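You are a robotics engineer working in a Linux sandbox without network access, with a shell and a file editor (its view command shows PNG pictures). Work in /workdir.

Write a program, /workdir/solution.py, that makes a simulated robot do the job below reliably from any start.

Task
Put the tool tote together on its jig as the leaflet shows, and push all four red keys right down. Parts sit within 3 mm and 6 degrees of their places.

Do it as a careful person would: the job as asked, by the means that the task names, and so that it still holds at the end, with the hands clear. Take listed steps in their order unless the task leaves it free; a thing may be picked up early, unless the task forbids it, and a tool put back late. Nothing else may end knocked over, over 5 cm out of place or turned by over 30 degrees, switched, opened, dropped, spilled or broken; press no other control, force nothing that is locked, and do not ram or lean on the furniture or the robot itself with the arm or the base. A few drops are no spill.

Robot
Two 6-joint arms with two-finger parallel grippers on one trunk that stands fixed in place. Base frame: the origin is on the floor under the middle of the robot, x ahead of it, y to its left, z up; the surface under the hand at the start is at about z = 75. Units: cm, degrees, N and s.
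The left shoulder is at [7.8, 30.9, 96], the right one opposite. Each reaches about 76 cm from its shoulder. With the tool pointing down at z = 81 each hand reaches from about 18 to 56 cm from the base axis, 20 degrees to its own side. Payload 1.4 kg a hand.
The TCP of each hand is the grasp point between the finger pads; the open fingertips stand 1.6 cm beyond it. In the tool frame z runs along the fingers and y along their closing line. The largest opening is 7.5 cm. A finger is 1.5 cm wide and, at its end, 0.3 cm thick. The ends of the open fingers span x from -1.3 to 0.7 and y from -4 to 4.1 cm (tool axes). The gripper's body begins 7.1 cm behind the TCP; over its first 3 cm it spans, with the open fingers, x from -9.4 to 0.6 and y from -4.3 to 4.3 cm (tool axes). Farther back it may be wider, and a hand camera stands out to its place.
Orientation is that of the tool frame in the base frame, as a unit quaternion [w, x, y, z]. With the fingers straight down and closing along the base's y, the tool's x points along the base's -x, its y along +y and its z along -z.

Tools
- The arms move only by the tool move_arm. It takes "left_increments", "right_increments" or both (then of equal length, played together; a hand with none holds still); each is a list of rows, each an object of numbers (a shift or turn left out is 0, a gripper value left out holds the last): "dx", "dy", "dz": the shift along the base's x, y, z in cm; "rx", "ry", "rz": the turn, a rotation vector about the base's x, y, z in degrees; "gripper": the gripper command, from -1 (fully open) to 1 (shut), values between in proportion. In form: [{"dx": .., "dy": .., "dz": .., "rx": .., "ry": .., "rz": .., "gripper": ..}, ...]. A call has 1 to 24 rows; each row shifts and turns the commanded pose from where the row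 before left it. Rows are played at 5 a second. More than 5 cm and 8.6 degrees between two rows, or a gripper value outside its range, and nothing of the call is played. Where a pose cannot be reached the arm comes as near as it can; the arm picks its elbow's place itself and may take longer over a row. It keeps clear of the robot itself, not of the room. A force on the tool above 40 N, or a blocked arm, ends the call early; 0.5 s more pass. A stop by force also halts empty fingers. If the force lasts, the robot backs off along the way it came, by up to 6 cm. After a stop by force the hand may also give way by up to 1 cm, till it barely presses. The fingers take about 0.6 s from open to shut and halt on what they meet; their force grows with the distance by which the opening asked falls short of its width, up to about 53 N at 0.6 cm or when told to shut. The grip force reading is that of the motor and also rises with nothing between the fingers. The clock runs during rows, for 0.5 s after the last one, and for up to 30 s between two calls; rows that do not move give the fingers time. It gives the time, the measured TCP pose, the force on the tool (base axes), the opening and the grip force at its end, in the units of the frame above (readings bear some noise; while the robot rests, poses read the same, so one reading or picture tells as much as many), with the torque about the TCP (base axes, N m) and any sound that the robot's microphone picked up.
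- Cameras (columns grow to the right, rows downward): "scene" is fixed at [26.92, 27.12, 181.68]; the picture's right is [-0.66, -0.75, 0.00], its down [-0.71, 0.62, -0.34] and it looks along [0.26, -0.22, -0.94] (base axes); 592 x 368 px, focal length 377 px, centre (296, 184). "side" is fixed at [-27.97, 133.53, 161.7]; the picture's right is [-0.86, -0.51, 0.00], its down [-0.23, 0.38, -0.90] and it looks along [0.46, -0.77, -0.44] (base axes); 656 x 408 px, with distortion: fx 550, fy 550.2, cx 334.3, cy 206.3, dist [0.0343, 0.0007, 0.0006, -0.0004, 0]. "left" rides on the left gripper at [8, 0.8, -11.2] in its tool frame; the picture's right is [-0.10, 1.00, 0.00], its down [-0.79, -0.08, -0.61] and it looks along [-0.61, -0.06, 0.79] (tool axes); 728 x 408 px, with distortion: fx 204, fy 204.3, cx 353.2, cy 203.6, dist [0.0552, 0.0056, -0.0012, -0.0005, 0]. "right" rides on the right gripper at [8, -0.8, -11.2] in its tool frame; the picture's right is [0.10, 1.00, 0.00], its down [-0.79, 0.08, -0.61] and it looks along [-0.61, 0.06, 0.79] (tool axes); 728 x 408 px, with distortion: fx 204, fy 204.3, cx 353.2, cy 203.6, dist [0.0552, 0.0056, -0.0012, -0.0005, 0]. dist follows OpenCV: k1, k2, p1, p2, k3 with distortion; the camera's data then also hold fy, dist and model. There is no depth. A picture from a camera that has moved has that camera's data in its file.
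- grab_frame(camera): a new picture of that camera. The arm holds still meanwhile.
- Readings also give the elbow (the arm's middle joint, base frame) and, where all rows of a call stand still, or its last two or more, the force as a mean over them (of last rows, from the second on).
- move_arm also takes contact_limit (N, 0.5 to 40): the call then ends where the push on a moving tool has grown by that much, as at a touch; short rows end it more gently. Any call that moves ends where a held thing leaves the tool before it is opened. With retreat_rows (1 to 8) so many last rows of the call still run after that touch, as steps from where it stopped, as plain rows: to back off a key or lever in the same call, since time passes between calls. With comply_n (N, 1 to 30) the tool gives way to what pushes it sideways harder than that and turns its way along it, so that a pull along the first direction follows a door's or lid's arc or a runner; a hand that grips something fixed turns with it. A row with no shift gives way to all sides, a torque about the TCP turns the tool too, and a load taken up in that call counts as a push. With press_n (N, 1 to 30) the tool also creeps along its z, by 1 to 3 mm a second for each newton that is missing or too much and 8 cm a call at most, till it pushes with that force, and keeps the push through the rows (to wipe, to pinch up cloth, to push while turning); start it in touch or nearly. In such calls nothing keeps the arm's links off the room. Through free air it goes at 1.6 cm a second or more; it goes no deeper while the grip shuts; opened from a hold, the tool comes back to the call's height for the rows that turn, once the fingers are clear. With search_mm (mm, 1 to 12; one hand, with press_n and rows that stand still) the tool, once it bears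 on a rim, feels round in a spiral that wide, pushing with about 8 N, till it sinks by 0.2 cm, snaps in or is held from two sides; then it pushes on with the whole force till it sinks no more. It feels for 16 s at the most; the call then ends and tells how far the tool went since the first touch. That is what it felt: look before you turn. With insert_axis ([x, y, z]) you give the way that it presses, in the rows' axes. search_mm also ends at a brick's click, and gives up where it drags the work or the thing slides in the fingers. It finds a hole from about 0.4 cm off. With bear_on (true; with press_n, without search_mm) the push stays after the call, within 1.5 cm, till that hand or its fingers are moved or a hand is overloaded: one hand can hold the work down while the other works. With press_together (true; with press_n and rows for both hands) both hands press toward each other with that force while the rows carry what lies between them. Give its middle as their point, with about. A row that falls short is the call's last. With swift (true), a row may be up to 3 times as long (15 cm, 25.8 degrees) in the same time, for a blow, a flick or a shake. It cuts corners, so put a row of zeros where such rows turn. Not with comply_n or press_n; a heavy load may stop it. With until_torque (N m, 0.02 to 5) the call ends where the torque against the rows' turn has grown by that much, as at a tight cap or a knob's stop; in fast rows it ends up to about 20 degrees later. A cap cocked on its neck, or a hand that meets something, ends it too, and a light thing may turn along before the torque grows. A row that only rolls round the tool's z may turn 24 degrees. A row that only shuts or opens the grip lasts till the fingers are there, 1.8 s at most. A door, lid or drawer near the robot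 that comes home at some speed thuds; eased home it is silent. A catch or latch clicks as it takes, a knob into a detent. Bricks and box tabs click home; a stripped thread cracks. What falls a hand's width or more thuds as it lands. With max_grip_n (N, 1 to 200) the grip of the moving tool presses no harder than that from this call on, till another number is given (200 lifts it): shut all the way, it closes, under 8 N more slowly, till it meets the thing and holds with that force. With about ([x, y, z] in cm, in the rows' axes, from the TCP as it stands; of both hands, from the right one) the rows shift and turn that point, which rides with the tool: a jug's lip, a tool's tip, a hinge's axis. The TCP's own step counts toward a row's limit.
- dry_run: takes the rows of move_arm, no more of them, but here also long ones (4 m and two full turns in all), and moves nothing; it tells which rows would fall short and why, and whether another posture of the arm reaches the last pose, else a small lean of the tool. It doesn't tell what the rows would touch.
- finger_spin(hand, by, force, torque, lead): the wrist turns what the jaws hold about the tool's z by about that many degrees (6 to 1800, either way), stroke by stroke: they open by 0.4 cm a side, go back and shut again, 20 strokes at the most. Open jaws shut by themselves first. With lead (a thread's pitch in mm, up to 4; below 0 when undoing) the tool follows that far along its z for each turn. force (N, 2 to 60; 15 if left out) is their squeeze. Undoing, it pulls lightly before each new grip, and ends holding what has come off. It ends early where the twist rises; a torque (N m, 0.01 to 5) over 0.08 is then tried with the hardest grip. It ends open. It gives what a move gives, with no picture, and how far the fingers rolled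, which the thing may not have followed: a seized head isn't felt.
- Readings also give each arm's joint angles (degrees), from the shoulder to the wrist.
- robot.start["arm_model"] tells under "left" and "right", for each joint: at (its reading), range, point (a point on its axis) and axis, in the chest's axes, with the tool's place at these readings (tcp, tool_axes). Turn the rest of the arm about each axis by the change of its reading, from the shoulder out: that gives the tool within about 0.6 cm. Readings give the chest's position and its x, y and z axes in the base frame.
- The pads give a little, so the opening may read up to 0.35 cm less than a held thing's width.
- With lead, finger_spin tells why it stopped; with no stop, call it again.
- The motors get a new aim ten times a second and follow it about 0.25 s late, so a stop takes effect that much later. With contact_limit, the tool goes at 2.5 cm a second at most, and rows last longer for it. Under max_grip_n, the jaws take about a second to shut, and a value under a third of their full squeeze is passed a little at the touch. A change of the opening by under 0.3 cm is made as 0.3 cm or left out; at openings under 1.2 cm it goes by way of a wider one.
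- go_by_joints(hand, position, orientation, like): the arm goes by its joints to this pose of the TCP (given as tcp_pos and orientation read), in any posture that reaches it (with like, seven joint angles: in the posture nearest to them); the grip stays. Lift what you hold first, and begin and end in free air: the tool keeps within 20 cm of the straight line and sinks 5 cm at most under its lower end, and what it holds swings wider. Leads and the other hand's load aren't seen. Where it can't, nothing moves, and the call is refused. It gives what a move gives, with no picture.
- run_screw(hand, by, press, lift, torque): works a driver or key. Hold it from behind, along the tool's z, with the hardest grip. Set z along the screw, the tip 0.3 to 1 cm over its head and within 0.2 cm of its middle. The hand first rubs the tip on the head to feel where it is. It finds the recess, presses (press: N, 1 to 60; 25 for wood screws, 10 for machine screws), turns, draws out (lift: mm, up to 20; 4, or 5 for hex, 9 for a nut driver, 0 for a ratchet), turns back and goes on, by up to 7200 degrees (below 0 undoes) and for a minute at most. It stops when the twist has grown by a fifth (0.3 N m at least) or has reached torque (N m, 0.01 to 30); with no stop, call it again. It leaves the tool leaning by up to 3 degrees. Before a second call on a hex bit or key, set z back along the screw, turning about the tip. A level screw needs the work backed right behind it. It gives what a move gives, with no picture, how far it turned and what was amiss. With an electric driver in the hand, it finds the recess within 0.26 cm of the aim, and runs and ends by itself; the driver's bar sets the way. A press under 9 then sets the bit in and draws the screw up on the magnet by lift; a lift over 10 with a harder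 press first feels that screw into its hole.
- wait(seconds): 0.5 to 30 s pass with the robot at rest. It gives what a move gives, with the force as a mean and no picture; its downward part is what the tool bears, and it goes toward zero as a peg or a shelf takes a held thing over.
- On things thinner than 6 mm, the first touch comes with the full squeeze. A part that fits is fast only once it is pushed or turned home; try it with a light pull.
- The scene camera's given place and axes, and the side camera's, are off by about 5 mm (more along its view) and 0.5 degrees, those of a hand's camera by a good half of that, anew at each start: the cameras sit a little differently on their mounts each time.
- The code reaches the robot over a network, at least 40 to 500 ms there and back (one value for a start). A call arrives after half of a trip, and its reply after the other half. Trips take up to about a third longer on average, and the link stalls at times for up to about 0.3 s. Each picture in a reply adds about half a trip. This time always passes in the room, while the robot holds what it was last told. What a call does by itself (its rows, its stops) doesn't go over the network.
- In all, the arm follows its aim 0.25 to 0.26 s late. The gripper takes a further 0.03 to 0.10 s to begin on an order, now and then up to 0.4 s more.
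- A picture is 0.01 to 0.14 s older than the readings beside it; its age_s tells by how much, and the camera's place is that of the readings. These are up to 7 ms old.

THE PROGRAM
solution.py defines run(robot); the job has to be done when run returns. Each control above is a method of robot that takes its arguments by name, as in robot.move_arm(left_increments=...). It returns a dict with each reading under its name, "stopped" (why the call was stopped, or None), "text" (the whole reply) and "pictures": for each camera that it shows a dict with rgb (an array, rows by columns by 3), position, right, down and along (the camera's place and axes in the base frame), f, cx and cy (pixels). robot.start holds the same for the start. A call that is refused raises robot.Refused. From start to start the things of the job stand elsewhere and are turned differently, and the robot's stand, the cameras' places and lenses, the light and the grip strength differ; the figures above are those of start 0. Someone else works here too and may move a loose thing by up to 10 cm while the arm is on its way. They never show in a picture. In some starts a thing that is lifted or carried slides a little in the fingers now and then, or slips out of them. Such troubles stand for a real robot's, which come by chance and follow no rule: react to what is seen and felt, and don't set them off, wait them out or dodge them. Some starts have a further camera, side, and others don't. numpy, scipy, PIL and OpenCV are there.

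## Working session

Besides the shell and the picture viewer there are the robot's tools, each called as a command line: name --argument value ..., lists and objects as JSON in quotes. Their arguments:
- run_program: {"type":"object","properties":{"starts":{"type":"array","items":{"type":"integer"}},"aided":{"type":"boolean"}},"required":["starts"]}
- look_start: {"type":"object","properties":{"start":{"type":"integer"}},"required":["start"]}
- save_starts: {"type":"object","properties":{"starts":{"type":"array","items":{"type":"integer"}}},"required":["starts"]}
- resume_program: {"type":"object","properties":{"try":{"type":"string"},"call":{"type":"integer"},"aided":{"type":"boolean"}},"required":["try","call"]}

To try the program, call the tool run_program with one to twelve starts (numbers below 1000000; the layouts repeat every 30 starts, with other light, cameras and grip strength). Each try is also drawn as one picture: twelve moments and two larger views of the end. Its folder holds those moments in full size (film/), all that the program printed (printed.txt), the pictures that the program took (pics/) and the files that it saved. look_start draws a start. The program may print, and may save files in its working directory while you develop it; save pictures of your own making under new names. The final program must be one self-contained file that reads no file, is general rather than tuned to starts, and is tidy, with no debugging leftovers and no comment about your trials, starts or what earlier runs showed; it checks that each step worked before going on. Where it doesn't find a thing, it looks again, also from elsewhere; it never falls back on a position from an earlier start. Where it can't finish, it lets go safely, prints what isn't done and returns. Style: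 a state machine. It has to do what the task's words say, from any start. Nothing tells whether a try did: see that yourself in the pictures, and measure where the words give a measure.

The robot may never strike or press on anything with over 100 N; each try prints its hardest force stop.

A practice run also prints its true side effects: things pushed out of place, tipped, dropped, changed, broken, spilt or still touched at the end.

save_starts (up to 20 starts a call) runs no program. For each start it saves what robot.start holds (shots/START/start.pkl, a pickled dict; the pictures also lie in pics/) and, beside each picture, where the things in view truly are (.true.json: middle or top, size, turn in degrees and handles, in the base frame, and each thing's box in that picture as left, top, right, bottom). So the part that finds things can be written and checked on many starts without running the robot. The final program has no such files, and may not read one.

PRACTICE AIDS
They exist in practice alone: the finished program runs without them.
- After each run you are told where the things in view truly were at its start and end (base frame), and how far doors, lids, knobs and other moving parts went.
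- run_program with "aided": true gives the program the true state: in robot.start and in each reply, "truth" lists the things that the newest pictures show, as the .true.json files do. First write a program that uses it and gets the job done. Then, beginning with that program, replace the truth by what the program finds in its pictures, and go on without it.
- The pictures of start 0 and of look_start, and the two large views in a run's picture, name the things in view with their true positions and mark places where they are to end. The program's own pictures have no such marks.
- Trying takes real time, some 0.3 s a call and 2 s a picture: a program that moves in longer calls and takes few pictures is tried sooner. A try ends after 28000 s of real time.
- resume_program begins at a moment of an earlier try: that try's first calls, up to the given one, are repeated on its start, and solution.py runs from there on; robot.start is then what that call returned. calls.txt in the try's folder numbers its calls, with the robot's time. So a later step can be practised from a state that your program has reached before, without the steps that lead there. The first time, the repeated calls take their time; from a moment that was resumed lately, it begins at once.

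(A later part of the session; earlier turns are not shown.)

```bash
cd /workdir; sed -n 1850,2317p solution.py
```

```text
        return apart(goal @ shift(spot), arm.held.pose @ shift(spot))

    def move(self, arm, goal, pace=0.8, touching=False):
        arm.slide(goal @ inverse(arm.held.local), pace, touching)

    def bring(self, arm, goal, shifts, turns=0.7, spot=(0, 0, 0)):
        """Brings the held part to a pose in free air, until the pictures show it there."""
        for _ in range(3):
            local = arm.held.local
            arm.settle(goal @ inverse(local), shifts, turns, carry(local, np.array([spot]))[0])
            self.watch(arm)
            if (np.abs(self.offset(arm, goal, spot)) < 1.3 * spread(shifts, turns)).all():
                return True
        return False

    def stroke(self, arm, start, end, spot, force, wiggle=None):
        """Moves the held part from one pose to another, while in touch, and wiggles a spot of it if asked."""
        count = 12 if wiggle is not None else rows_for([start, end], 0.25) + 1
        frames = between(start, end, np.minimum(np.arange(1, count + 1) / (count - 1), 1))
        if wiggle is not None:
            phase = np.arange(1, count + 1) / count * 2 * np.pi
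            steps = np.outer(np.sin(2 * phase), wiggle[0]) + np.outer(np.sin(3 * phase), wiggle[1])
            frames = twist(steps) @ frames
        path = arm.angles_for(frames @ inverse(arm.held.local))
        arm.follow(path, True, lead=arm.give(path, force, carry(arm.held.local, np.array([spot]))[0]))

    def insert(self, arm, slot, aside, spot, depth, stride, most, wiggle):
        """Slides the held part into a slot until a spot of it is within a depth of its place, or it sticks or strays.

        Where it sticks, the push grows up to the most and the part is wiggled; on the rim it is also led back to the line.
        """
        goal, way, arm.held.guide = shift(aside) @ slot.goal, slot.inward, slot
        force, left = 0.0, self.offset(arm, goal, spot)[:3] @ way
        while left > depth and force <= most and slot.astray(arm.held) < 1.3:
            step = min(left - depth + 0.15, stride)
            self.stroke(arm, shift(-left * way) @ goal, shift((step - left) * way) @ goal, spot, force * way,
                        wiggle * min(0.8 + 0.2 * force, 1.6) if force else None)
            before, left = left, self.offset(arm, goal, spot)[:3] @ way
            force = max(force - 1.0, 0) if before - left > 0.4 * step else force + 1.0
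            drift = self.offset(arm, shift(aside) @ slot.goal, spot)[:3] * (way == 0)
            goal = shift(np.clip(0.5 * drift, -0.12, 0.12)) @ goal if left > FITS[slot.kind].entry and force else shift(aside) @ slot.goal

    def let_go(self, arm, slack=1.2):
        part = arm.held
        arm.grip(arm.width + slack)
        self.world.assume(part, part.pose, spread(0.15, 2), upright_at(part))
        arm.held = None

    def set_down(self, arm, place):
        part, arm.held.guide = arm.held, None
        self.go(arm, shift(0, 0, 1.5) @ place @ inverse(part.local))
        self.watch(arm)
        self.bring(arm, shift(0, 0, 0.6) @ place, 0.25, 2)
        self.move(arm, shift(0, 0, -0.05) @ place, touching=True)
        self.let_go(arm, 0.8)
        return part

    def press(self, arm, tool, spot, direction, forces):
        """Pushes with the shut fingertips, from a pose in touch, with one force after the other."""
        angles = arm.angles_for(tool)
        leads = np.array([arm.give(angles, force * direction, spot) for force in forces])
        arm.follow(np.tile(angles, (len(forces), 1)), True, lead=leads)

# ---------------------------------------------------------------- the job

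# Setbacks that are borne for one part.
PATIENCE = 10
SEARCH_SPOTS = np.array([(-5, 28), (-15, 28), (-13, 14), (-3, 41), (-15, 42), (8, 41), (7, 25), (0, 17), (-14, 0),
                         (0, 0), (10, 8), (10, -10), (-12, -16), (2, -20), (-12, -34), (4, -36)])


def kit():
    """The bottom, the parts that stand in the jig's holders, and the loose ones."""
    end, side, divider, key = end_shape(), side_shape(), divider_shape(), key_shape()
    return [Body("bottom", bottom_shape(), SAME),
            Body("end", end, shift(5, 22.2, 0)), Body("end", end, shift(5, -22.2, 0) @ HALF_TURN),
            Body("side", side, shift(0, -30, 0)), Body("side", side, shift(0, -36, 0) @ HALF_TURN),
            Body("divider", divider, shift(5, 29, 0)), Body("divider", divider, shift(5, 34.5, 0)),
            Body("handle", handle_shape()), *(Body("key", key) for _ in range(4))]


class Job:
    """The state machine: each state is a method that returns the next one."""

    def __init__(self, robot):
        self.robot = robot
        self.world = World([Body(name, shape, shift(*place, 0)) for name, shape, place in jig_shapes()], kit())
        first = 6 * len(self.world.parts)
        left, right = Arm(robot, "left", SAME, first), Arm(robot, "right", SAME, first + len(Arm.DOUBT))
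        self.world.arms, left.other, right.other = [left, right], right, left
        self.hands = Handling(self.world)
        self.planner = self.hands.planner
        self.slots = leaflet()
        self.slot = self.slots[0]
        self.slot.part, self.world.parts[0].slot = self.world.parts[0], self.slot
        self.place, self.inspected, self.views = None, None, []

    @property
    def arm(self):
        return self.world.arms[self.slot.sign < 0]

    @property
    def carrier(self):
        return next((arm for arm in self.world.arms if arm.held), None)

    def nearest_arm(self, spot):
        return self.world.arms[int(spot[1] < -5)]

    def step(self, state):
        try:
            return state()
        except Exception as trouble:
            print(f"{self.slot.label}, {state.__name__}: {trouble}")
            self.slot.setbacks += 1
            if state == self.finish:
                return None
            if state == self.give_up:
                return self.finish
            if self.slot.setbacks > PATIENCE:
                return self.give_up
            return state if state in (self.find_jig, self.survey) else self.recover

    # -------- finding things

    def find_jig(self):
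        for arm in self.world.arms:
            arm.sweep(np.linspace(arm.angles, arm.parked(), 5))
        cameras = [name for name in ("scene", "side") if name in self.robot.start["pictures"]]
        camera = cameras[self.slot.setbacks % len(cameras)]
        base, match = self.world.find_jig(View(self.robot.grab_frame(camera=camera)["pictures"][camera]))
        if match < 0.3:
            raise Setback("the jig is not to be seen")
        for arm in self.world.arms:
            arm.base = base
            arm.refresh()
        for part in self.world.parts[:7]:
            self.world.loosen([part], spread((0.15, 0.06, 0.01), (0.3, 0.1, 0.4)))
        return self.survey

    def survey(self):
        """Looks the board over, which also tells how each arm differs from its readings."""
        left, right = self.world.arms
        for arm, place, heading, lean in ((right, (-9, -26, 19), 0, 10), (right, (-9, -12, 18), 20, 15),
                                          (left, (-9, 15, 19), -15, 12), (left, (-9, 35, 19), 0, 10)):
            self.hands.go(arm, tool_at(place, heading, lean))
            self.world.look(arm, fingers=True)
        self.hands.observe(left)
        for place, heading, lean in (((-4, 26, 19), -50, 14), ((-7, 19, 18), 0, 10)):
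            self.hands.go(left, tool_at(place, heading, lean))
            self.hands.observe(left)
        return self.next_slot

    def next_slot(self):
        empty = [slot for slot in self.slots if slot.part is None]
        if not empty:
            return self.check_tote
        self.slot = empty[0]
        return self.fetch if all(part.known for part in self.world.parts) else self.search

    def search(self):
        """Looks for lost parts all over the board, beginning where they were last."""
        last = next(part for part in self.world.parts if not part.known).pose[:2, 3]
        toward = (Z, Z - 0.4 * X, Z + 0.4 * Y, Z - 0.4 * Y)[self.slot.setbacks % 4]
        for spot in sorted(SEARCH_SPOTS, key=lambda spot: np.linalg.norm(spot - last) * last.any()):
            spots = np.array([(*spot, 1)]) + 4 * np.array([X, Y, -X, -Y, 0 * Z])
            self.hands.look_at(self.nearest_arm(spot), spots, toward, 22)
            if all(part.known for part in self.world.parts):
                break
        return self.fetch

    # -------- fetching a part

    def holds_for(self, slot, stage=0):
        """The holds with which the arm gets best along the way in, from one of its stages on."""
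        arm, way = self.world.arms[slot.sign < 0], shift(slot.offsets[stage:]) @ slot.nominal
        merits = [self.planner.merit(arm, way @ hold, 0.0, self.world.parts) for hold in slot.holds]
        return [hold for hold, merit in zip(slot.holds, merits) if merit > min(max(merits), 0.7) - 0.25]

    def fetch(self):
        slot, arm = self.slot, self.arm
        parts = [part for part in self.world.parts if part.name == slot.kind and part.known and not part.slot]
        if not parts:
            raise Setback(f"no {slot.kind} is to be seen")
        if any(map(slot.has_taken, parts)):
            return self.regrip
        obstacles = self.planner.obstacles(slot, parts[0].shape)
        if obstacles:
            later = next(other for other in self.slots if other.kind == obstacles[0].name and other.part is None)
            plans = [self.planner.relay(obstacles[0], self.world.arms[later.sign < 0], self.holds_for(later))]
        else:
            plans = self.planner.plan(parts, arm, self.holds_for(slot))
        if not any(plans):
            part = (obstacles or parts)[slot.setbacks % len(obstacles or parts)]
            self.hands.inspect(self.nearest_arm(part.pose[:3, 3]), part)
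            raise Setback(f"no way to take the {(obstacles or parts)[0].name}")
        grasp, self.place = max(plans, key=lambda plan: plan[0].merit + 0.3 * (plan[0].part is self.inspected))
        if grasp.part is not self.inspected and (slot.setbacks or grasp.part.name in ("key", "handle")):
            self.hands.inspect(grasp.arm, grasp.part)
            self.inspected = grasp.part
            return self.fetch
        self.inspected = None
        self.hands.take(grasp)
        self.hands.lift(grasp.arm)
        return self.carry_over if self.place is None else self.relay

    def relay(self):
        arm = self.carrier
        part = self.hands.set_down(arm, self.place)
        arm.slide(arm.pose @ shift(-2 * Z), 0.6)
        self.planner.withdraw(arm)
        self.slot.relays += 1
        self.hands.inspect(self.arm, part)
        self.inspected = part
        if self.slot.relays > PATIENCE:
            raise Setback("the part keeps lying badly")
        return self.fetch

    def shift_hold(self):
        """Stands a panel on the board, and moves the loosened fingers along it to a proper hold."""
        arm = self.carrier
        part = self.hands.set_down(arm, self.place)
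        grasp = next(iter(self.planner.grasps(arm, part, self.holds_for(self.slot))), None)
        if grasp is None:
            raise Setback(f"no way to take the {part.name} again")
        self.world.relabel(part, grasp.turn)
        self.hands.seize(arm, part, grasp.hold)
        self.hands.lift(arm)
        self.place = None
        return self.carry_over

    def regrip(self):
        """Takes hold again of a part that is partly in."""
        slot = self.slot
        part = next(part for part in self.world.parts if part.name == slot.kind and not part.slot and slot.has_taken(part))
        holds = self.holds_for(slot, -1)
        if slot.kind == "handle":
            holds = [hold for hold in HANDLE_END_HOLDS if self.planner.merit(self.arm, slot.goal @ hold, 3.0, [part]) > 0.5]
        grasp = next((grasp for grasp in self.planner.grasps(self.arm, part, holds) if np.allclose(grasp.turn, SAME)), None)
        if grasp is None:
            raise Setback(f"no way to take the {part.name} again")
        self.hands.take(grasp)
        self.place = None
        return self.fitting()

    def carry_over(self):
        self.hands.go(self.arm, self.slot.way[0] @ inverse(self.arm.held.local))
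        return self.fitting()

    # -------- fitting it

    def fitting(self):
        by_its_end = self.slot.kind == "handle" and inverse(self.arm.held.local)[0, 3] > 11
        return self.push_handle if by_its_end else getattr(self, "fit_" + self.slot.kind)

    def post_observer(self, spots, toward, distance, way=None):
        tools = (self.slot.way if way is None else way) @ inverse(self.arm.held.local)
        self.hands.post_observer(self.arm, tools, spots, toward, distance)
        self.hands.watch(self.arm)

    def line_up(self, offset, shifts, turns, spot):
        """Brings the part to the mouth of its slot, unless it is in already."""
        if not self.slot.has_taken(self.arm.held):
            self.hands.bring(self.arm, shift(offset) @ self.slot.goal, shifts, turns, spot)

    def drive(self, depths, spot, stride, wiggle, aside=(0, 0, 0)):
        """Slides the part in, and checks at each depth short of its place that it has got there."""
        hands, arm, slot = self.hands, self.arm, self.slot
        for depth in depths:
            for attempt in range(2):
                most = 3 + slot.has_taken(arm.held) * min(3 * attempt + slot.setbacks, 6)
                hands.insert(arm, slot, aside, spot, depth, stride, most, wiggle)
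                hands.watch(arm)
                if slot.astray(arm.held) > 1:
                    raise Setback(f"the {slot.kind} has missed the way in")
                if hands.offset(arm, slot.goal, spot)[:3] @ slot.inward < depth + 0.15 + 0.3 * attempt:
                    break
            else:
                raise Setback(f"the {slot.kind} does not go in")

    def fit_end(self):
        s, mortise = self.slot.sign, (0, 0, 3.1)
        self.post_observer([(x, 15.2 * s, z) for x in (-4, 0, 4) for z in (4, 9)], (-0.4, -s, 0.7), 20)
        self.line_up((0, 5.6 * s, 0.4), 0.15, 1, mortise)
        self.line_up((0, 5.3 * s, 0.06), (0.08, 0.15, 0.06), 0.7, mortise)
        self.drive((FITS["end"].entry, 2.0, 0.05), mortise, 0.7, sway(0.2 * X, 0.15 * Z), 0.05 * Z)
        return self.release

    def fit_key(self):
        """Once it is in, the key also serves to draw its end of the tote square on the jig."""
        s, level, tip, wiggle = self.slot.sign, self.slot.nominal[2, 3], (0, 0, -2.6), sway(0.15 * X, 0.15 * Y)
        self.post_observer([(-0.6, y * s, level + z) for y in (11.7, 12.7) for z in (0.7, 2, 3.4)], (-1, 0.25 * s, 0.5), 17)
        self.line_up((0, 0.15 * s, 3.2), (0.1, 0.1, 0.15), 1.2, tip)
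        self.drive([FITS["key"].entry], tip, 0.7, wiggle)
        self.hands.insert(self.arm, self.slot, 0 * Z, tip, 0.1, 0.7, 4, wiggle)
        self.hands.watch(self.arm)
        if self.slot.short_by(self.arm.held) < 0.5:
            self.hands.bring(self.arm, shift(self.slot.short_by(self.arm.held) * Z) @ self.slot.nominal, (0.16, 0.13, 0.5), 5)
        return self.release

    def fit_side(self):
        """The side is lowered askew into the open top of one groove, and pushed against that groove's floor.

        That leaves room to swing it into the other one."""
        hands, arm, slot, middle = self.hands, self.arm, self.slot, (0, 0, 0)
        s, wiggle = np.sign(slot.nominal[0, 3]), sway(0.1 * X, 0.15 * Y)
        self.post_observer([(5 * s, y, z) for y in (-10, 9.9) for z in (12.5, 15)], (-1, 0.15, 0.7), 20)
        for y in -s * np.array([0.25, 0.35, 0.18, 0.45]):
            stands_out = max(-s * hands.offset(arm, slot.goal, (x, 0, 0))[0] for x in (-10, 10))
            if slot.has_taken(arm.held) and (stands_out < 0.3 or slot.short_by(arm.held) < 6):
                break
            askew = shift(0.75 * s, 0, 0) @ slot.goal @ spin("z", -3.2 * DEG)
            hands.bring(arm, shift(0, -y, 8.7) @ askew, (0.12, 0.1, 0.25), 0.6)
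            way = [arm.held.pose, shift(0, -y, 7.15) @ askew, shift(0, y, 7.1) @ askew,
                   shift(-0.2 * s, y, 7.1) @ slot.goal, shift(-0.2 * s, y / 2, 6.5) @ slot.goal]
            for start, end in zip(way, way[1:]):
                hands.stroke(arm, start, end, middle, 0 * Z)
        self.drive([5.9], middle, 0.6, wiggle, -0.15 * s * X)
        self.drive((3, 0.12 + self.planner.least_depth(arm, slot)), middle, 0.8, wiggle)
        return self.release

    def fit_divider(self):
        y, middle = self.slot.nominal[1, 3], (0, 0, 0)
        self.post_observer([(x, y, z) for x in (-4.6, 4.6) for z in (9, 11)], (-1, -0.3, 1), 18)
        self.line_up((0, 0, 5.4), (0.08, 0.05, 0.15), 0.5, middle)
        self.drive([FITS["divider"].entry], middle, 0.4, sway(0.1 * X, 0.2 * Y))
        self.drive([0.1 + self.planner.least_depth(self.arm, self.slot)], middle, 0.6, sway(0.1 * X, 0.2 * Y))
        return self.release

    def fit_handle(self):
        """Feeds the handle through the left end, as far as a hold at its middle allows."""
        tip, wiggle = (-15, 0, 0), sway(0.2 * X, 0.2 * Z)
        self.post_observer([(x, y, HANDLE_Z + z) for x, z in ((-1.2, 0), (0, 0.9)) for y in (12, 14, 17)], (-1, 0.3, 0.5), 20)
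        self.line_up((0, 27, 0), (0.1, 0.2, 0.1), 0.7, tip)
        self.drive([FITS["handle"].entry], tip, 0.7, wiggle)
        self.drive((18, 13.2 - inverse(self.arm.held.local @ inverse(CONTACT))[0, 3]), tip, 1.5, wiggle)
        self.hands.let_go(self.arm)
        self.hands.review(self.arm)
        return self.regrip

    def push_handle(self):
        tip, wiggle = (-15, 0, 0), rock((0, END_Y, HANDLE_Z), 0.9 * DEG * X, 0.9 * DEG * Z)
        self.post_observer([(x, y, HANDLE_Z + z) for x, z in ((-1.2, 0), (0, 0.9)) for y in (-9.9, -8, -5)],
                           (-1, 0.3, 0.7), 18, shift(np.outer((12, 0), Y)) @ self.slot.goal)
        if self.slot.short_by(self.arm.held) > 3.7:
            self.drive([5.9], tip, 1.5, wiggle)
            self.hands.bring(self.arm, shift(0, 5.6, 0) @ self.slot.goal, (0.12, 0.3, 0.12), 1.5, tip)
        self.drive((3.5, 0.35), tip, 0.7, wiggle)
        self.hands.bring(self.arm, self.slot.goal, (0.4, 0.08, 0.4), 2)
        return self.release

    def release(self):
        """Lets go; a side or a divider then sinks the rest of its way by itself."""
        slot, part = self.slot, self.arm.held
        short = 0 if slot.kind in ("side", "divider") else max(slot.short_by(part) - 0.1, 0)
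        rest = shift(-short * slot.inward) @ slot.goal
        self.hands.let_go(self.arm)
        self.world.assume(part, rest, FITS[slot.kind].slack, shift(rest[:3, 3]))
        part.slot, slot.part = slot, part
        self.views = self.hands.review(self.arm)
        return self.seat_key if part.name == "key" else self.check_fit

    def seat_key(self):
        """Pushes the key right down with the shut fingertips."""
        hands, arm, key, s = self.hands, self.arm, self.slot.part, self.slot.sign
        if not self.slot.has_taken(key):
            return self.check_fit
        corner, top = np.array([-0.4, 0, 1.5]), carry(key.pose, np.array([(0, 0, 2.6)]))[0]
        tools = [tool_at(top + (0, (1.15 * np.cos(lean * DEG) - 0.6) * s, 0), -90 * s, lean, 180) @ shift(-corner)
                 for lean in (8, 15, 22, 30, 40)]
        tool = max(tools, key=lambda tool: min(arm.room(arm.angles_for(shift(0, 0, 1.5) @ tool)), 2))
        arm.grip(0)
        hands.go(arm, shift(0, 0.3 * s, 2.2) @ tool)
        hands.observe(arm)
        arm.settle(shift(0, 0, 0.5) @ tool, 0.08, 1, corner)
        hands.observe(arm)
        hands.press(arm, tool, corner, -Z, min(12 + 6 * self.slot.setbacks, 30) * np.array([0, 0.2, 0.4, 0.7, 1, 1, 1, 0.6, 0.3, 0]))
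        self.world.loosen([key], spread((0.02, 0.02, 0.3), 0.5))
        self.views += hands.review(arm)
        return self.check_fit

    # -------- checking and making good

    def check_fit(self):
        """The part that was let go must show in its place; if it does not, it is looked at from closer by."""
        slot, part = self.slot, self.slot.part
        for toward in (Z - X, Z - X + slot.sign * Y, None):
            if slot.is_met() and any(view.shares.get(part, 0) > 0.42 - 0.03 * slot.setbacks for view in self.views):
                part.guide = None
                return self.next_slot
            if toward is not None:
                self.world.loosen([part], spread(0.15, 1))
                self.views = [self.hands.look_at(self.arm, top_of(part), toward, 14 + 0.3 * np.ptp(top_of(part), axis=0).max())]
        slot.part = part.slot = None
        raise Setback(f"the {slot.label} is not in its place")

    def check_tote(self):
        for part in self.world.parts:
            self.world.loosen([part], spread(0.05, 0.5))
        for arm in self.world.arms:
            spots = np.array(list(itertools.product((-5, 5), np.array([0, 13]) * arm.sign, (6, 15))))
            self.hands.look_at(arm, spots, Z - X + arm.sign * Y, 24)
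        raised = [slot for slot in self.slots if slot.kind == "key" and not slot.is_met() and slot.setbacks < 2]
        if not raised:
            return self.finish
        self.slot = raised[0]
        self.slot.part.slot = self.slot.part = None
        raise Setback("it has come up")

    def recover(self):
        """Goes on from what the hands hold and the cameras show."""
        hands, slot, arm = self.hands, self.slot, self.carrier
        if arm is None or hands.has_lost(arm):
            for arm in self.world.arms:
                if carry(arm.pose, hand_points(arm.opening))[:, 2].min() < 16:
                    hands.review(arm)
            if slot.part is None or not slot.hosts:
                return self.next_slot
            return self.seat_key if slot.kind == "key" and slot.setbacks < 4 else self.check_fit
        arm.ease_off()
        if hands.observer is None and not slot.has_taken(arm.held):
            hands.post_observer(arm, arm.pose[None], top_of(arm.held), broadside(arm.held, arm.other), 22)
        hands.watch(arm)
        if self.place is None and slot.has_taken(arm.held):
            return self.fitting()
        if self.place is None and slot.setbacks % 4 < 3 and self.holds_well(arm):
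            return self.fitting() if slot.is_near(arm.held) else self.carry_over
        if slot.is_near(arm.held):
            hands.move(arm, shift(min(slot.short_by(arm.held) - FITS[slot.kind].entry - 2, 0) * slot.inward) @ arm.held.pose)
        self.place = self.resting_place(arm)
        return self.relay if KINDS[arm.held.name].lifts else self.shift_hold

    def holds_well(self, arm):
        """Whether the part still sits in the fingers about as it was taken."""
        pads = inverse(arm.held.local) @ CONTACT
        return any(np.abs(apart(pads, hold @ CONTACT) / spread(1.8, 15)).max() < 1 for hold in self.slot.holds)

    def resting_place(self, arm):
        """Where to put a part down as it is held; a little over the board if the fingers stand out below it."""
        part, planner = arm.held, self.planner
        handy = planner.handy_places(part, self.arm, self.holds_for(self.slot)) if part.name == self.slot.kind else []
        tilts, heights = ((0, 48, -48), (0, 0.5, 1.2)) if KINDS[part.name].lifts else ((0,), (0,))
        for height, place in itertools.product(heights, [*handy, *planner.free_places(part, arm.sign)]):
            goal = planner.setting_down(arm, part, inverse(part.local), place, tilts, height)
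            if goal is not None:
                return goal
        raise Setback(f"no place to put the {part.name} down")

    def give_up(self):
        arm = self.carrier
        if arm and not self.hands.has_lost(arm) and not self.slot.has_taken(arm.held):
            self.hands.set_down(arm, self.resting_place(arm))
        return self.finish

    def finish(self):
        if self.carrier:
            self.hands.let_go(self.carrier)
        undone = [slot.label for slot in self.slots[1:] if slot.part is None or not slot.is_met()]
        print("Not done: " + ", ".join(undone) if undone else "The tote is together, with all four keys down.")
        for arm in 2 * self.world.arms:
            self.hands.park(arm)
        return None


def run(robot):
    job = Job(robot)
    state = job.find_jig
    while state:
        state = job.step(state)
```

```bash
cd /workdir; cat > dev/build.py <<'F'
import glob
open('/workdir/dev/tote.py','w').write('\n\n\n'.join(open(f).read().strip('\n') for f in sorted(glob.glob('/workdir/src/*.py')))+'\n')
F
python dev/build.py && cp dev/tote.py solution.py && python -m pyflakes solution.py 2>&1 | head; python -c "
import ast,sys
ast.parse(open('solution.py').read()); import solution; print('ok')"; grep -n -i "debug\|todo\|start [0-9]\|run [0-9]\|trial\|open(" solution.py; md5sum solution.py; cp solution.py final_v1.py; sync; df -h /workdir | tail -1
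```

```text
python3.13: No module named pyflakes
ok
940:        trials = random.multivariate_normal(middle, doubt, count)
941:        best = trials[np.argsort(-score(start @ twist(trials)))[:count // 12]]
1310:            yield climb(lambda trials: self.score(rays, trials @ held), shift(fall * downhill) @ pads,
1331:                found = climb(lambda trials: self.score(rays, trials @ centred), start, np.diag(sigmas ** 2), 3, 120)
c5c5539f30f1779de1ab2c8a6a3bafc0  solution.py
/dev/vda        252G   28G   54G  35% /
```

```bash
cd /workdir; sed -i 's/\btrials\b/drawn/g' src/*.py && python dev/build.py && cp dev/tote.py solution.py && python -c "import solution; print('ok')"; grep -n "drawn" solution.py; md5sum solution.py; cp solution.py final_v1.py; sync
```

```text
ok
102:    """Cuts off what lies beyond a line drawn in the plane of two axes."""
940:        drawn = random.multivariate_normal(middle, doubt, count)
941:        best = drawn[np.argsort(-score(start @ twist(drawn)))[:count // 12]]
1310:            yield climb(lambda drawn: self.score(rays, drawn @ held), shift(fall * downhill) @ pads,
1331:                found = climb(lambda drawn: self.score(rays, drawn @ centred), start, np.diag(sigmas ** 2), 3, 120)
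1385:    """The tool drawn back, half along its fingers and half upward."""
c88d46dec75bd107c9b982d242953cb1  solution.py
```

run_program --starts '[52,53,54,55,56]' --aided false

```text
start 52: the program ran to its end; ended at 1436 s after 892 calls; force stops 0; side effects: none; picture: runs/059_start52/film.png
truly, at the start (base frame, cm): tote end middle [56.5, -19.2, 83.4], turned -90.0 degrees; tote handle middle [50.5, 44.0, 76.9], turned 0.0 degrees; tote end middle [56.5, 25.2, 83.4], turned 90.0 degrees; tenon key middle [33.9, 35.5, 76.8], turned 2.0 degrees; tote side middle [51.5, -27.0, 78.6], turned 0.0 degrees; tenon key middle [46.1, 32.3, 76.8], turned -87.0 degrees; tote side middle [51.5, -33.0, 78.6], turned 180.0 degrees; tenon key middle [37.8, 24.8, 76.8], turned 108.0 degrees; tote divider middle [56.5, 32.0, 78.5], turned 0.0 degrees; tenon key middle [32.3, 22.7, 76.8], turned 178.0 degrees; tote divider middle [56.5, 37.5, 78.5], turned 0.0 degrees; tote bottom middle [51.5, 3.0, 78.7], turned -90.0 degrees; tool tote jig board middle [49.0, 3.0, 77.2], turned -90.0 degrees
truly, at the end (base frame, cm): tote end middle [51.4, -7.8, 83.4], turned -90.0 degrees; tote handle middle [51.5, 2.9, 88.3], turned -91.0 degrees; tote end middle [51.6, 13.7, 83.4], turned 90.0 degrees; tenon key middle [51.5, 15.2, 79.7], turned -90.0 degrees; tote side middle [46.5, 3.0, 82.4], turned 90.0 degrees; tenon key middle [51.6, 15.1, 88.9], turned -91.0 degrees; tote side middle [56.5, 3.0, 82.4], turned -90.0 degrees; tenon key middle [51.3, -9.2, 88.9], turned 90.0 degrees; tote divider middle [51.4, -0.5, 82.3], turned 0.0 degrees; tenon key middle [51.3, -9.2, 79.7], turned 90.0 degrees; tote divider middle [51.5, 6.5, 82.3],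 turned 0.0 degrees
right key of the handle, fetch: the fingers did not close on the key
The tote is together, with all four keys down.

start 53: the program ran to its end; ended at 1366 s after 854 calls; force stops 0; side effects: none; picture: runs/059_start53/film.png
truly, at the start (base frame, cm): tote end middle [51.5, -24.2, 83.4], turned -90.0 degrees; tote handle middle [45.5, 39.0, 76.9], turned 0.0 degrees; tote end middle [51.5, 20.2, 83.4], turned 90.0 degrees; tenon key middle [36.2, 34.9, 76.8], turned -1.0 degrees; tote side middle [46.5, -32.0, 78.6], turned 0.0 degrees; tenon key middle [26.9, 29.6, 76.8], turned 20.0 degrees; tote side middle [46.5, -38.0, 78.6], turned -180.0 degrees; tenon key middle [26.8, 20.0, 76.8], turned 178.0 degrees; tote divider middle [51.5, 27.0, 78.5], turned 0.0 degrees; tenon key middle [41.8, 19.8, 77.2], turned -92.0 degrees; tote divider middle [51.5, 32.5, 78.5], turned 0.0 degrees; tote bottom middle [46.5, -2.0, 78.7], turned -90.0 degrees; tool tote jig board middle [44.0, -2.0, 77.2], turned -90.0 degrees
truly, at the end (base frame, cm): tote end middle [46.4, -12.7, 83.4], turned -90.0 degrees; tote handle middle [46.4, -2.0, 88.3], turned -90.0 degrees; tote end middle [46.5, 8.8, 83.4], turned 90.0 degrees; tenon key middle [46.4, -14.1, 88.9], turned 91.0 degrees; tote side middle [41.4, -1.9, 82.4], turned 90.0 degrees; tenon key middle [46.6, 10.2, 88.9], turned -90.0 degrees; tote side middle [51.4, -1.9, 82.4], turned -90.0 degrees; tenon key middle [46.4, -14.2, 79.7], turned 90.0 degrees; tote divider middle [46.4, -5.4, 82.3], turned 0.0 degrees; tenon key middle [46.5, 10.3, 79.7], turned -90.0 degrees; tote divider middle [46.4, 1.6, 82.3], turned 0.0 degrees
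The tote is together, with all four keys down.

start 54: the program ran to its end; ended at 1670 s after 857 calls; force stops 0; side effects: none; picture: runs/059_start54/film.png
truly, at the start (base frame, cm): tote end middle [56.5, -29.2, 83.4], turned -90.0 degrees; tote handle middle [43.6, 37.4, 76.9], turned -175.0 degrees; tote end middle [56.5, 15.2, 83.4], turned 90.0 degrees; tenon key middle [38.3, 27.4, 76.8], turned -110.0 degrees; tote side middle [51.5, -37.0, 78.6], turned 0.0 degrees; tenon key middle [45.4, 20.7, 76.8], turned 1.0 degrees; tote side middle [51.5, -43.0, 78.6], turned -180.0 degrees; tenon key middle [46.0, 16.5, 76.8], turned -90.0 degrees; tote divider middle [56.5, 22.0, 78.5], turned 0.0 degrees; tenon key middle [41.5, 8.0, 76.8], turned -31.0 degrees; tote divider middle [56.5, 27.5, 78.5], turned 0.0 degrees
truly, at the end (base frame, cm): tote end middle [51.4, -17.8, 83.4], turned -90.0 degrees; tote handle middle [51.4, -7.0, 88.3], turned 90.0 degrees; tote end middle [51.5, 3.8, 83.4], turned 90.0 degrees; tenon key middle [51.5, 5.2, 88.9], turned -90.0 degrees; tote side middle [46.4, -7.0, 82.4], turned 90.0 degrees; tenon key middle [51.4, -19.1, 88.9], turned 90.0 degrees; tote side middle [56.4, -7.0, 82.4], turned -90.0 degrees; tenon key middle [51.5, 5.2, 79.7], turned -90.0 degrees; tote divider middle [51.3, -10.5, 82.3], turned 0.0 degrees; tenon key middle [51.4, -19.2, 79.7], turned 90.0 degrees; tote divider middle [51.4, -3.5, 82.3], turned 0.0 degrees
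near side, fit_side: the side does not go in
The tote is together, with all four keys down.

start 55: the program ran to its end; ended at 1425 s after 854 calls; force stops 0; side effects: none; picture: runs/059_start55/film.png
truly, at the start (base frame, cm): tote end middle [56.5, -24.2, 83.4], turned -90.0 degrees; tote handle middle [50.9, 45.1, 76.7], turned 12.0 degrees; tote end middle [56.5, 20.2, 83.4], turned 90.0 degrees; tenon key middle [46.6, 32.9, 76.8], turned -67.0 degrees; tote side middle [51.5, -32.0, 78.6], turned 0.0 degrees; tenon key middle [38.1, 26.1, 76.8], turned -81.0 degrees; tote side middle [51.5, -38.0, 78.6], turned -180.0 degrees; tenon key middle [47.9, 24.0, 76.8], turned 144.0 degrees; tote divider middle [56.5, 27.0, 78.5], turned 0.0 degrees; tenon key middle [49.0, 15.8, 76.8], turned 78.0 degrees; tote divider middle [56.5, 32.5, 78.5], turned 0.0 degrees; tote bottom middle [51.5, -2.0, 78.7], turned -90.0 degrees; tool tote jig board middle [49.0, -2.0, 77.2], turned -90.0 degrees
truly, at the end (base frame, cm): tote end middle [51.6, -12.7, 83.4], turned -90.0 degrees; tote handle middle [51.5, -2.1, 88.3], turned -90.0 degrees; tote end middle [51.5, 8.7, 83.4], turned 90.0 degrees; tenon key middle [51.5, 10.1, 88.9], turned -90.0 degrees; tote side middle [46.5, -2.0, 82.4], turned 90.0 degrees; tenon key middle [51.5, -14.1, 88.9], turned 91.0 degrees; tote side middle [56.5, -2.0, 82.4], turned -90.0 degrees; tenon key middle [51.6, -14.2, 79.7], turned 90.0 degrees; tote divider middle [51.6, -5.5, 82.3], turned 0.0 degrees; tenon key middle [51.5, 10.2, 79.7], turned -90.0 degrees; tote divider middle [51.5, 1.5, 82.3], turned 0.0 degrees
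handle, regrip: no way to take the handle again
The tote is together, with all four keys down.

start 56: the program ran to its end; ended at 1667 s after 925 calls; force stops 0; side effects: none; picture: runs/059_start56/film.png
truly, at the start (base frame, cm): tote end middle [56.5, -24.2, 83.4], turned -90.0 degrees; tote handle middle [50.5, 39.0, 76.9], turned 0.0 degrees; tote end middle [56.5, 20.2, 83.4], turned 90.0 degrees; tenon key middle [47.1, 35.6, 76.8], turned 160.0 degrees; tote side middle [51.5, -32.0, 78.6], turned 0.0 degrees; tenon key middle [33.4, 30.4, 76.8], turned -103.0 degrees; tote side middle [51.5, -38.0, 78.6], turned 180.0 degrees; tenon key middle [46.4, 22.8, 76.8], turned -155.0 degrees; tote divider middle [56.5, 27.0, 78.5], turned 0.0 degrees; tenon key middle [38.9, 15.2, 76.8], turned 95.0 degrees; tote divider middle [56.5, 32.5, 78.5], turned 0.0 degrees
truly, at the end (base frame, cm): tote end middle [51.4, -12.8, 83.4], turned -90.0 degrees; tote handle middle [51.4, -2.0, 88.3], turned -90.0 degrees; tote end middle [51.4, 8.8, 83.4], turned 90.0 degrees; tenon key middle [51.4, 10.2, 88.9], turned -90.0 degrees; tote side middle [46.4, -2.0, 82.4], turned 90.0 degrees; tenon key middle [51.4, 10.2, 79.7], turned -90.0 degrees; tote side middle [56.4, -2.0, 82.4], turned -90.0 degrees; tenon key middle [51.4, -14.2, 79.7], turned 90.0 degrees; tote divider middle [51.4, -5.5, 82.3], turned 0.0 degrees; tenon key middle [51.5, -14.2, 88.9], turned 90.0 degrees; tote divider middle [51.3, 1.5, 82.3], turned 0.0 degrees
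right key of the bottom, fetch: the key is no longer where it was
The tote is together, with all four keys down.
```

View /workdir/runs/059_start52/film.png

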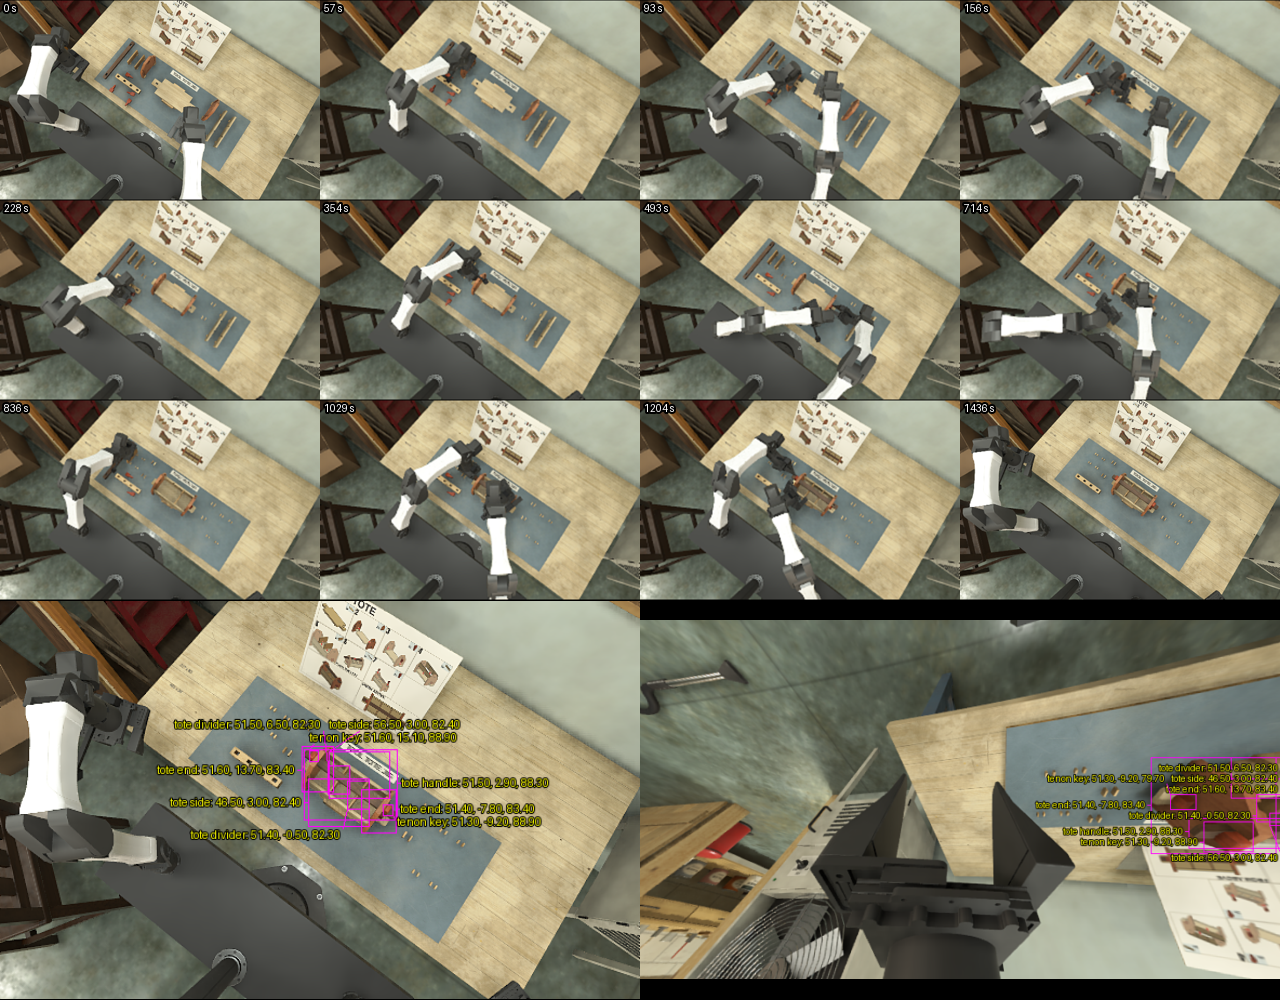

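```bash
cd /workdir; sync; ls runs/059_start52 runs/059_start52/film
```

```text
runs/059_start52:
calls.txt
film
film.png
pics
printed.txt
solution.py

runs/059_start52/film:
00_0s.png
01_57s.png
02_93s.png
03_156s.png
04_228s.png
05_354s.png
06_493s.png
07_714s.png
08_836s.png
09_1029s.png
10_1204s.png
11_1436s.png
```

run_program --starts '[57,58,59,60,61]' --aided false

```text
start 57: the program ran to its end; ended at 1222 s after 797 calls; force stops 0; side effects: none; picture: runs/060_start57/film.png
truly, at the start (base frame, cm): tote end middle [56.5, -19.2, 83.4], turned -90.0 degrees; tote handle middle [50.5, 44.0, 76.9], turned 0.0 degrees; tote end middle [56.5, 25.2, 83.4], turned 90.0 degrees; tenon key middle [35.4, 39.4, 76.8], turned 59.0 degrees; tote side middle [51.5, -27.0, 78.6], turned 0.0 degrees; tenon key middle [36.7, 32.7, 76.8], turned -69.0 degrees; tote side middle [51.5, -33.0, 78.6], turned 180.0 degrees; tenon key middle [44.9, 28.1, 76.8], turned -116.0 degrees; tote divider middle [56.5, 32.0, 78.5], turned 0.0 degrees; tenon key middle [33.9, 26.0, 76.8], turned -83.0 degrees; tote divider middle [56.5, 37.5, 78.5], turned 0.0 degrees
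truly, at the end (base frame, cm): tote end middle [51.5, -7.7, 83.4], turned -90.0 degrees; tote handle middle [51.5, 3.1, 88.3], turned -90.0 degrees; tote end middle [51.4, 13.7, 83.4], turned 90.0 degrees; tenon key middle [51.5, -9.3, 79.7], turned 90.0 degrees; tote side middle [46.5, 3.0, 82.4], turned 90.0 degrees; tenon key middle [51.4, 15.3, 88.9], turned -90.0 degrees; tote side middle [56.5, 3.1, 82.4], turned -90.0 degrees; tenon key middle [51.5, -9.0, 88.9], turned 90.0 degrees; tote divider middle [51.4, -0.5, 82.3], turned 0.0 degrees; tenon key middle [51.4, 15.2, 79.7], turned -90.0 degrees; tote divider middle [51.4, 6.5, 82.3], turned 0.0 degrees
The tote is together, with all four keys down.

start 58: the program ran to its end; ended at 1429 s after 841 calls; force stops 0; side effects: none; picture: runs/060_start58/film.png
truly, at the start (base frame, cm): tote end middle [51.5, -24.2, 83.4], turned -90.0 degrees; tote handle middle [44.8, 40.6, 76.9], turned -1.0 degrees; tote end middle [51.5, 20.2, 83.4], turned 90.0 degrees; tenon key middle [41.3, 35.2, 76.8], turned 123.0 degrees; tote side middle [46.5, -32.0, 78.6], turned 0.0 degrees; tenon key middle [31.5, 24.2, 76.8], turned 19.0 degrees; tote side middle [46.5, -38.0, 78.6], turned 180.0 degrees; tenon key middle [42.4, 22.2, 76.8], turned 114.0 degrees; tote divider middle [51.5, 27.0, 78.5], turned 0.0 degrees; tenon key middle [33.7, 12.1, 76.8], turned -47.0 degrees; tote divider middle [51.5, 32.5, 78.5], turned 0.0 degrees; tote bottom middle [46.5, -2.0, 78.7], turned -90.0 degrees; tool tote jig board middle [44.0, -2.0, 77.2], turned -90.0 degrees
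truly, at the end (base frame, cm): tote end middle [46.5, -12.7, 83.4], turned -90.0 degrees; tote handle middle [46.5, -2.0, 88.3], turned -90.0 degrees; tote end middle [46.4, 8.8, 83.4], turned 90.0 degrees; tenon key middle [46.3, 10.2, 88.9], turned -90.0 degrees; tote side middle [41.5, -2.0, 82.4], turned 90.0 degrees; tenon key middle [46.5, -14.2, 79.7], turned 90.0 degrees; tote side middle [51.5, -1.9, 82.4], turned -90.0 degrees; tenon key middle [46.5, -14.1, 88.9], turned 92.0 degrees; tote divider middle [46.4, -5.4, 82.3], turned 0.0 degrees; tenon key middle [46.4, 10.2, 79.7], turned -90.0 degrees; tote divider middle [46.4, 1.6, 82.3], turned 0.0 degrees
right key of the handle, fetch: the fingers did not close on the key
right key of the handle, fetch: the fingers did not close on the key
The tote is together, with all four keys down.

start 59: the program ran to its end; ended at 1362 s after 853 calls; force stops 0; side effects: none; picture: runs/060_start59/film.png
truly, at the start (base frame, cm): tote end middle [51.5, -24.2, 83.4], turned -90.0 degrees; tote handle middle [45.5, 39.0, 76.9], turned 0.0 degrees; tote end middle [51.5, 20.2, 83.4], turned 90.0 degrees; tenon key middle [38.3, 42.7, 76.8], turned 37.0 degrees; tote side middle [46.5, -32.0, 78.6], turned 0.0 degrees; tenon key middle [32.0, 28.7, 76.8], turned 136.0 degrees; tote side middle [46.5, -38.0, 78.6], turned 180.0 degrees; tenon key middle [30.1, 24.0, 76.8], turned -85.0 degrees; tote divider middle [51.5, 27.0, 78.5], turned 0.0 degrees; tenon key middle [40.5, 18.0, 76.8], turned -98.0 degrees; tote divider middle [51.5, 32.5, 78.5], turned 0.0 degrees; tote bottom middle [46.5, -2.0, 78.7], turned -90.0 degrees; tool tote jig board middle [44.0, -2.0, 77.2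], turned -90.0 degrees
truly, at the end (base frame, cm): tote end middle [46.5, -12.8, 83.4], turned -90.0 degrees; tote handle middle [46.5, -2.0, 88.3], turned -90.0 degrees; tote end middle [46.4, 8.8, 83.4], turned 90.0 degrees; tenon key middle [46.4, 10.2, 88.9], turned -90.0 degrees; tote side middle [41.4, -2.0, 82.4], turned 90.0 degrees; tenon key middle [46.5, -14.1, 88.9], turned 91.0 degrees; tote side middle [51.4, -1.9, 82.4], turned -90.0 degrees; tenon key middle [46.5, -14.2, 79.7], turned 90.0 degrees; tote divider middle [46.4, -5.4, 82.3], turned 0.0 degrees; tenon key middle [46.4, 10.2, 79.7], turned -90.0 degrees; tote divider middle [46.4, 1.6, 82.3], turned 0.0 degrees
The tote is together, with all four keys down.

start 60: the program ran to its end; ended at 1650 s after 922 calls; force stops 0; side effects: none; picture: runs/060_start60/film.png
truly, at the start (base frame, cm): tote end middle [56.5, -29.2, 83.4], turned -90.0 degrees; tote handle middle [50.5, 38.5, 76.9], turned -172.0 degrees; tote end middle [56.5, 15.2, 83.4], turned 90.0 degrees; tenon key middle [46.9, 28.2, 76.8], turned -107.0 degrees; tote side middle [51.5, -37.0, 78.6], turned 0.0 degrees; tenon key middle [45.8, 20.2, 76.8], turned 57.0 degrees; tote side middle [51.5, -43.0, 78.6], turned 180.0 degrees; tenon key middle [47.5, 14.7, 76.8], turned -30.0 degrees; tote divider middle [56.5, 22.0, 78.5], turned 0.0 degrees; tenon key middle [39.6, 7.3, 76.8], turned 135.0 degrees; tote divider middle [56.5, 27.5, 78.5], turned 0.0 degrees; tote bottom middle [51.5, -7.0, 78.7], turned -90.0 degrees; tool tote jig board middle [49.0, -7.0, 77.2], turned -90.0 degrees
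truly, at the end (base frame, cm): tote end middle [51.6, -17.8, 83.4], turned -90.0 degrees; tote handle middle [51.5, -7.1, 88.3], turned 90.0 degrees; tote end middle [51.6, 3.7, 83.4], turned 90.0 degrees; tenon key middle [51.6, -19.3, 79.7], turned 90.0 degrees; tote side middle [46.6, -7.1, 82.4], turned 90.0 degrees; tenon key middle [51.5, -19.2, 88.9], turned 90.0 degrees; tote side middle [56.6, -7.0, 82.4], turned -90.0 degrees; tenon key middle [51.6, 5.1, 79.7], turned -90.0 degrees; tote divider middle [51.6, -10.6, 82.3], turned 0.0 degrees; tenon key middle [51.5, 5.1, 88.9], turned -90.0 degrees; tote divider middle [51.6, -3.6, 82.3], turned 0.0 degrees
right key of the handle, fit_key: the right arm cannot reach that far
right key of the handle, fit_key: the right arm cannot reach that far
right key of the handle, fit_key: the right arm cannot reach that far
The tote is together, with all four keys down.

start 61: the program ran to its end; ended at 1280 s after 867 calls; force stops 0; side effects: none; picture: runs/060_start61/film.png
truly, at the start (base frame, cm): tote end middle [51.5, -24.2, 83.4], turned -90.0 degrees; tote handle middle [45.5, 39.0, 76.9], turned 0.0 degrees; tote end middle [51.5, 20.2, 83.4], turned 90.0 degrees; tenon key middle [29.9, 27.5, 76.8], turned 20.0 degrees; tote side middle [46.5, -32.0, 78.6], turned 0.0 degrees; tenon key middle [42.1, 24.4, 76.8], turned -148.0 degrees; tote side middle [46.5, -38.0, 78.6], turned 180.0 degrees; tenon key middle [28.0, 21.2, 76.8], turned -2.0 degrees; tote divider middle [51.5, 27.0, 78.5], turned 0.0 degrees; tenon key middle [36.8, 7.2, 76.8], turned 80.0 degrees; tote divider middle [51.5, 32.5, 78.5], turned 0.0 degrees; tote bottom middle [46.5, -2.0, 78.7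], turned -90.0 degrees; tool tote jig board middle [44.0, -2.0, 77.2], turned -90.0 degrees
truly, at the end (base frame, cm): tote end middle [46.4, -12.8, 83.4], turned -90.0 degrees; tote handle middle [46.5, -2.0, 88.3], turned -90.0 degrees; tote end middle [46.5, 8.7, 83.4], turned 90.0 degrees; tenon key middle [46.6, 10.1, 79.7], turned -90.0 degrees; tote side middle [41.5, -2.1, 82.4], turned 90.0 degrees; tenon key middle [46.5, -14.2, 88.9], turned 90.0 degrees; tote side middle [51.5, -2.1, 82.4], turned -90.0 degrees; tenon key middle [46.5, 10.2, 88.9], turned -90.0 degrees; tote divider middle [46.4, -5.6, 82.3], turned 0.0 degrees; tenon key middle [46.5, -14.3, 79.7], turned 90.0 degrees; tote divider middle [46.5, 1.4, 82.3], turned 0.0 degrees
left divider, fit_divider: the divider does not go in
handle, carry_over: the left arm was stopped: stopped in row 1 (left hand): the held thing left the tool; the commanded pose is now the measured one
right key of the handle, fetch: the key is no longer where it was
The tote is together, with all four keys down.
```

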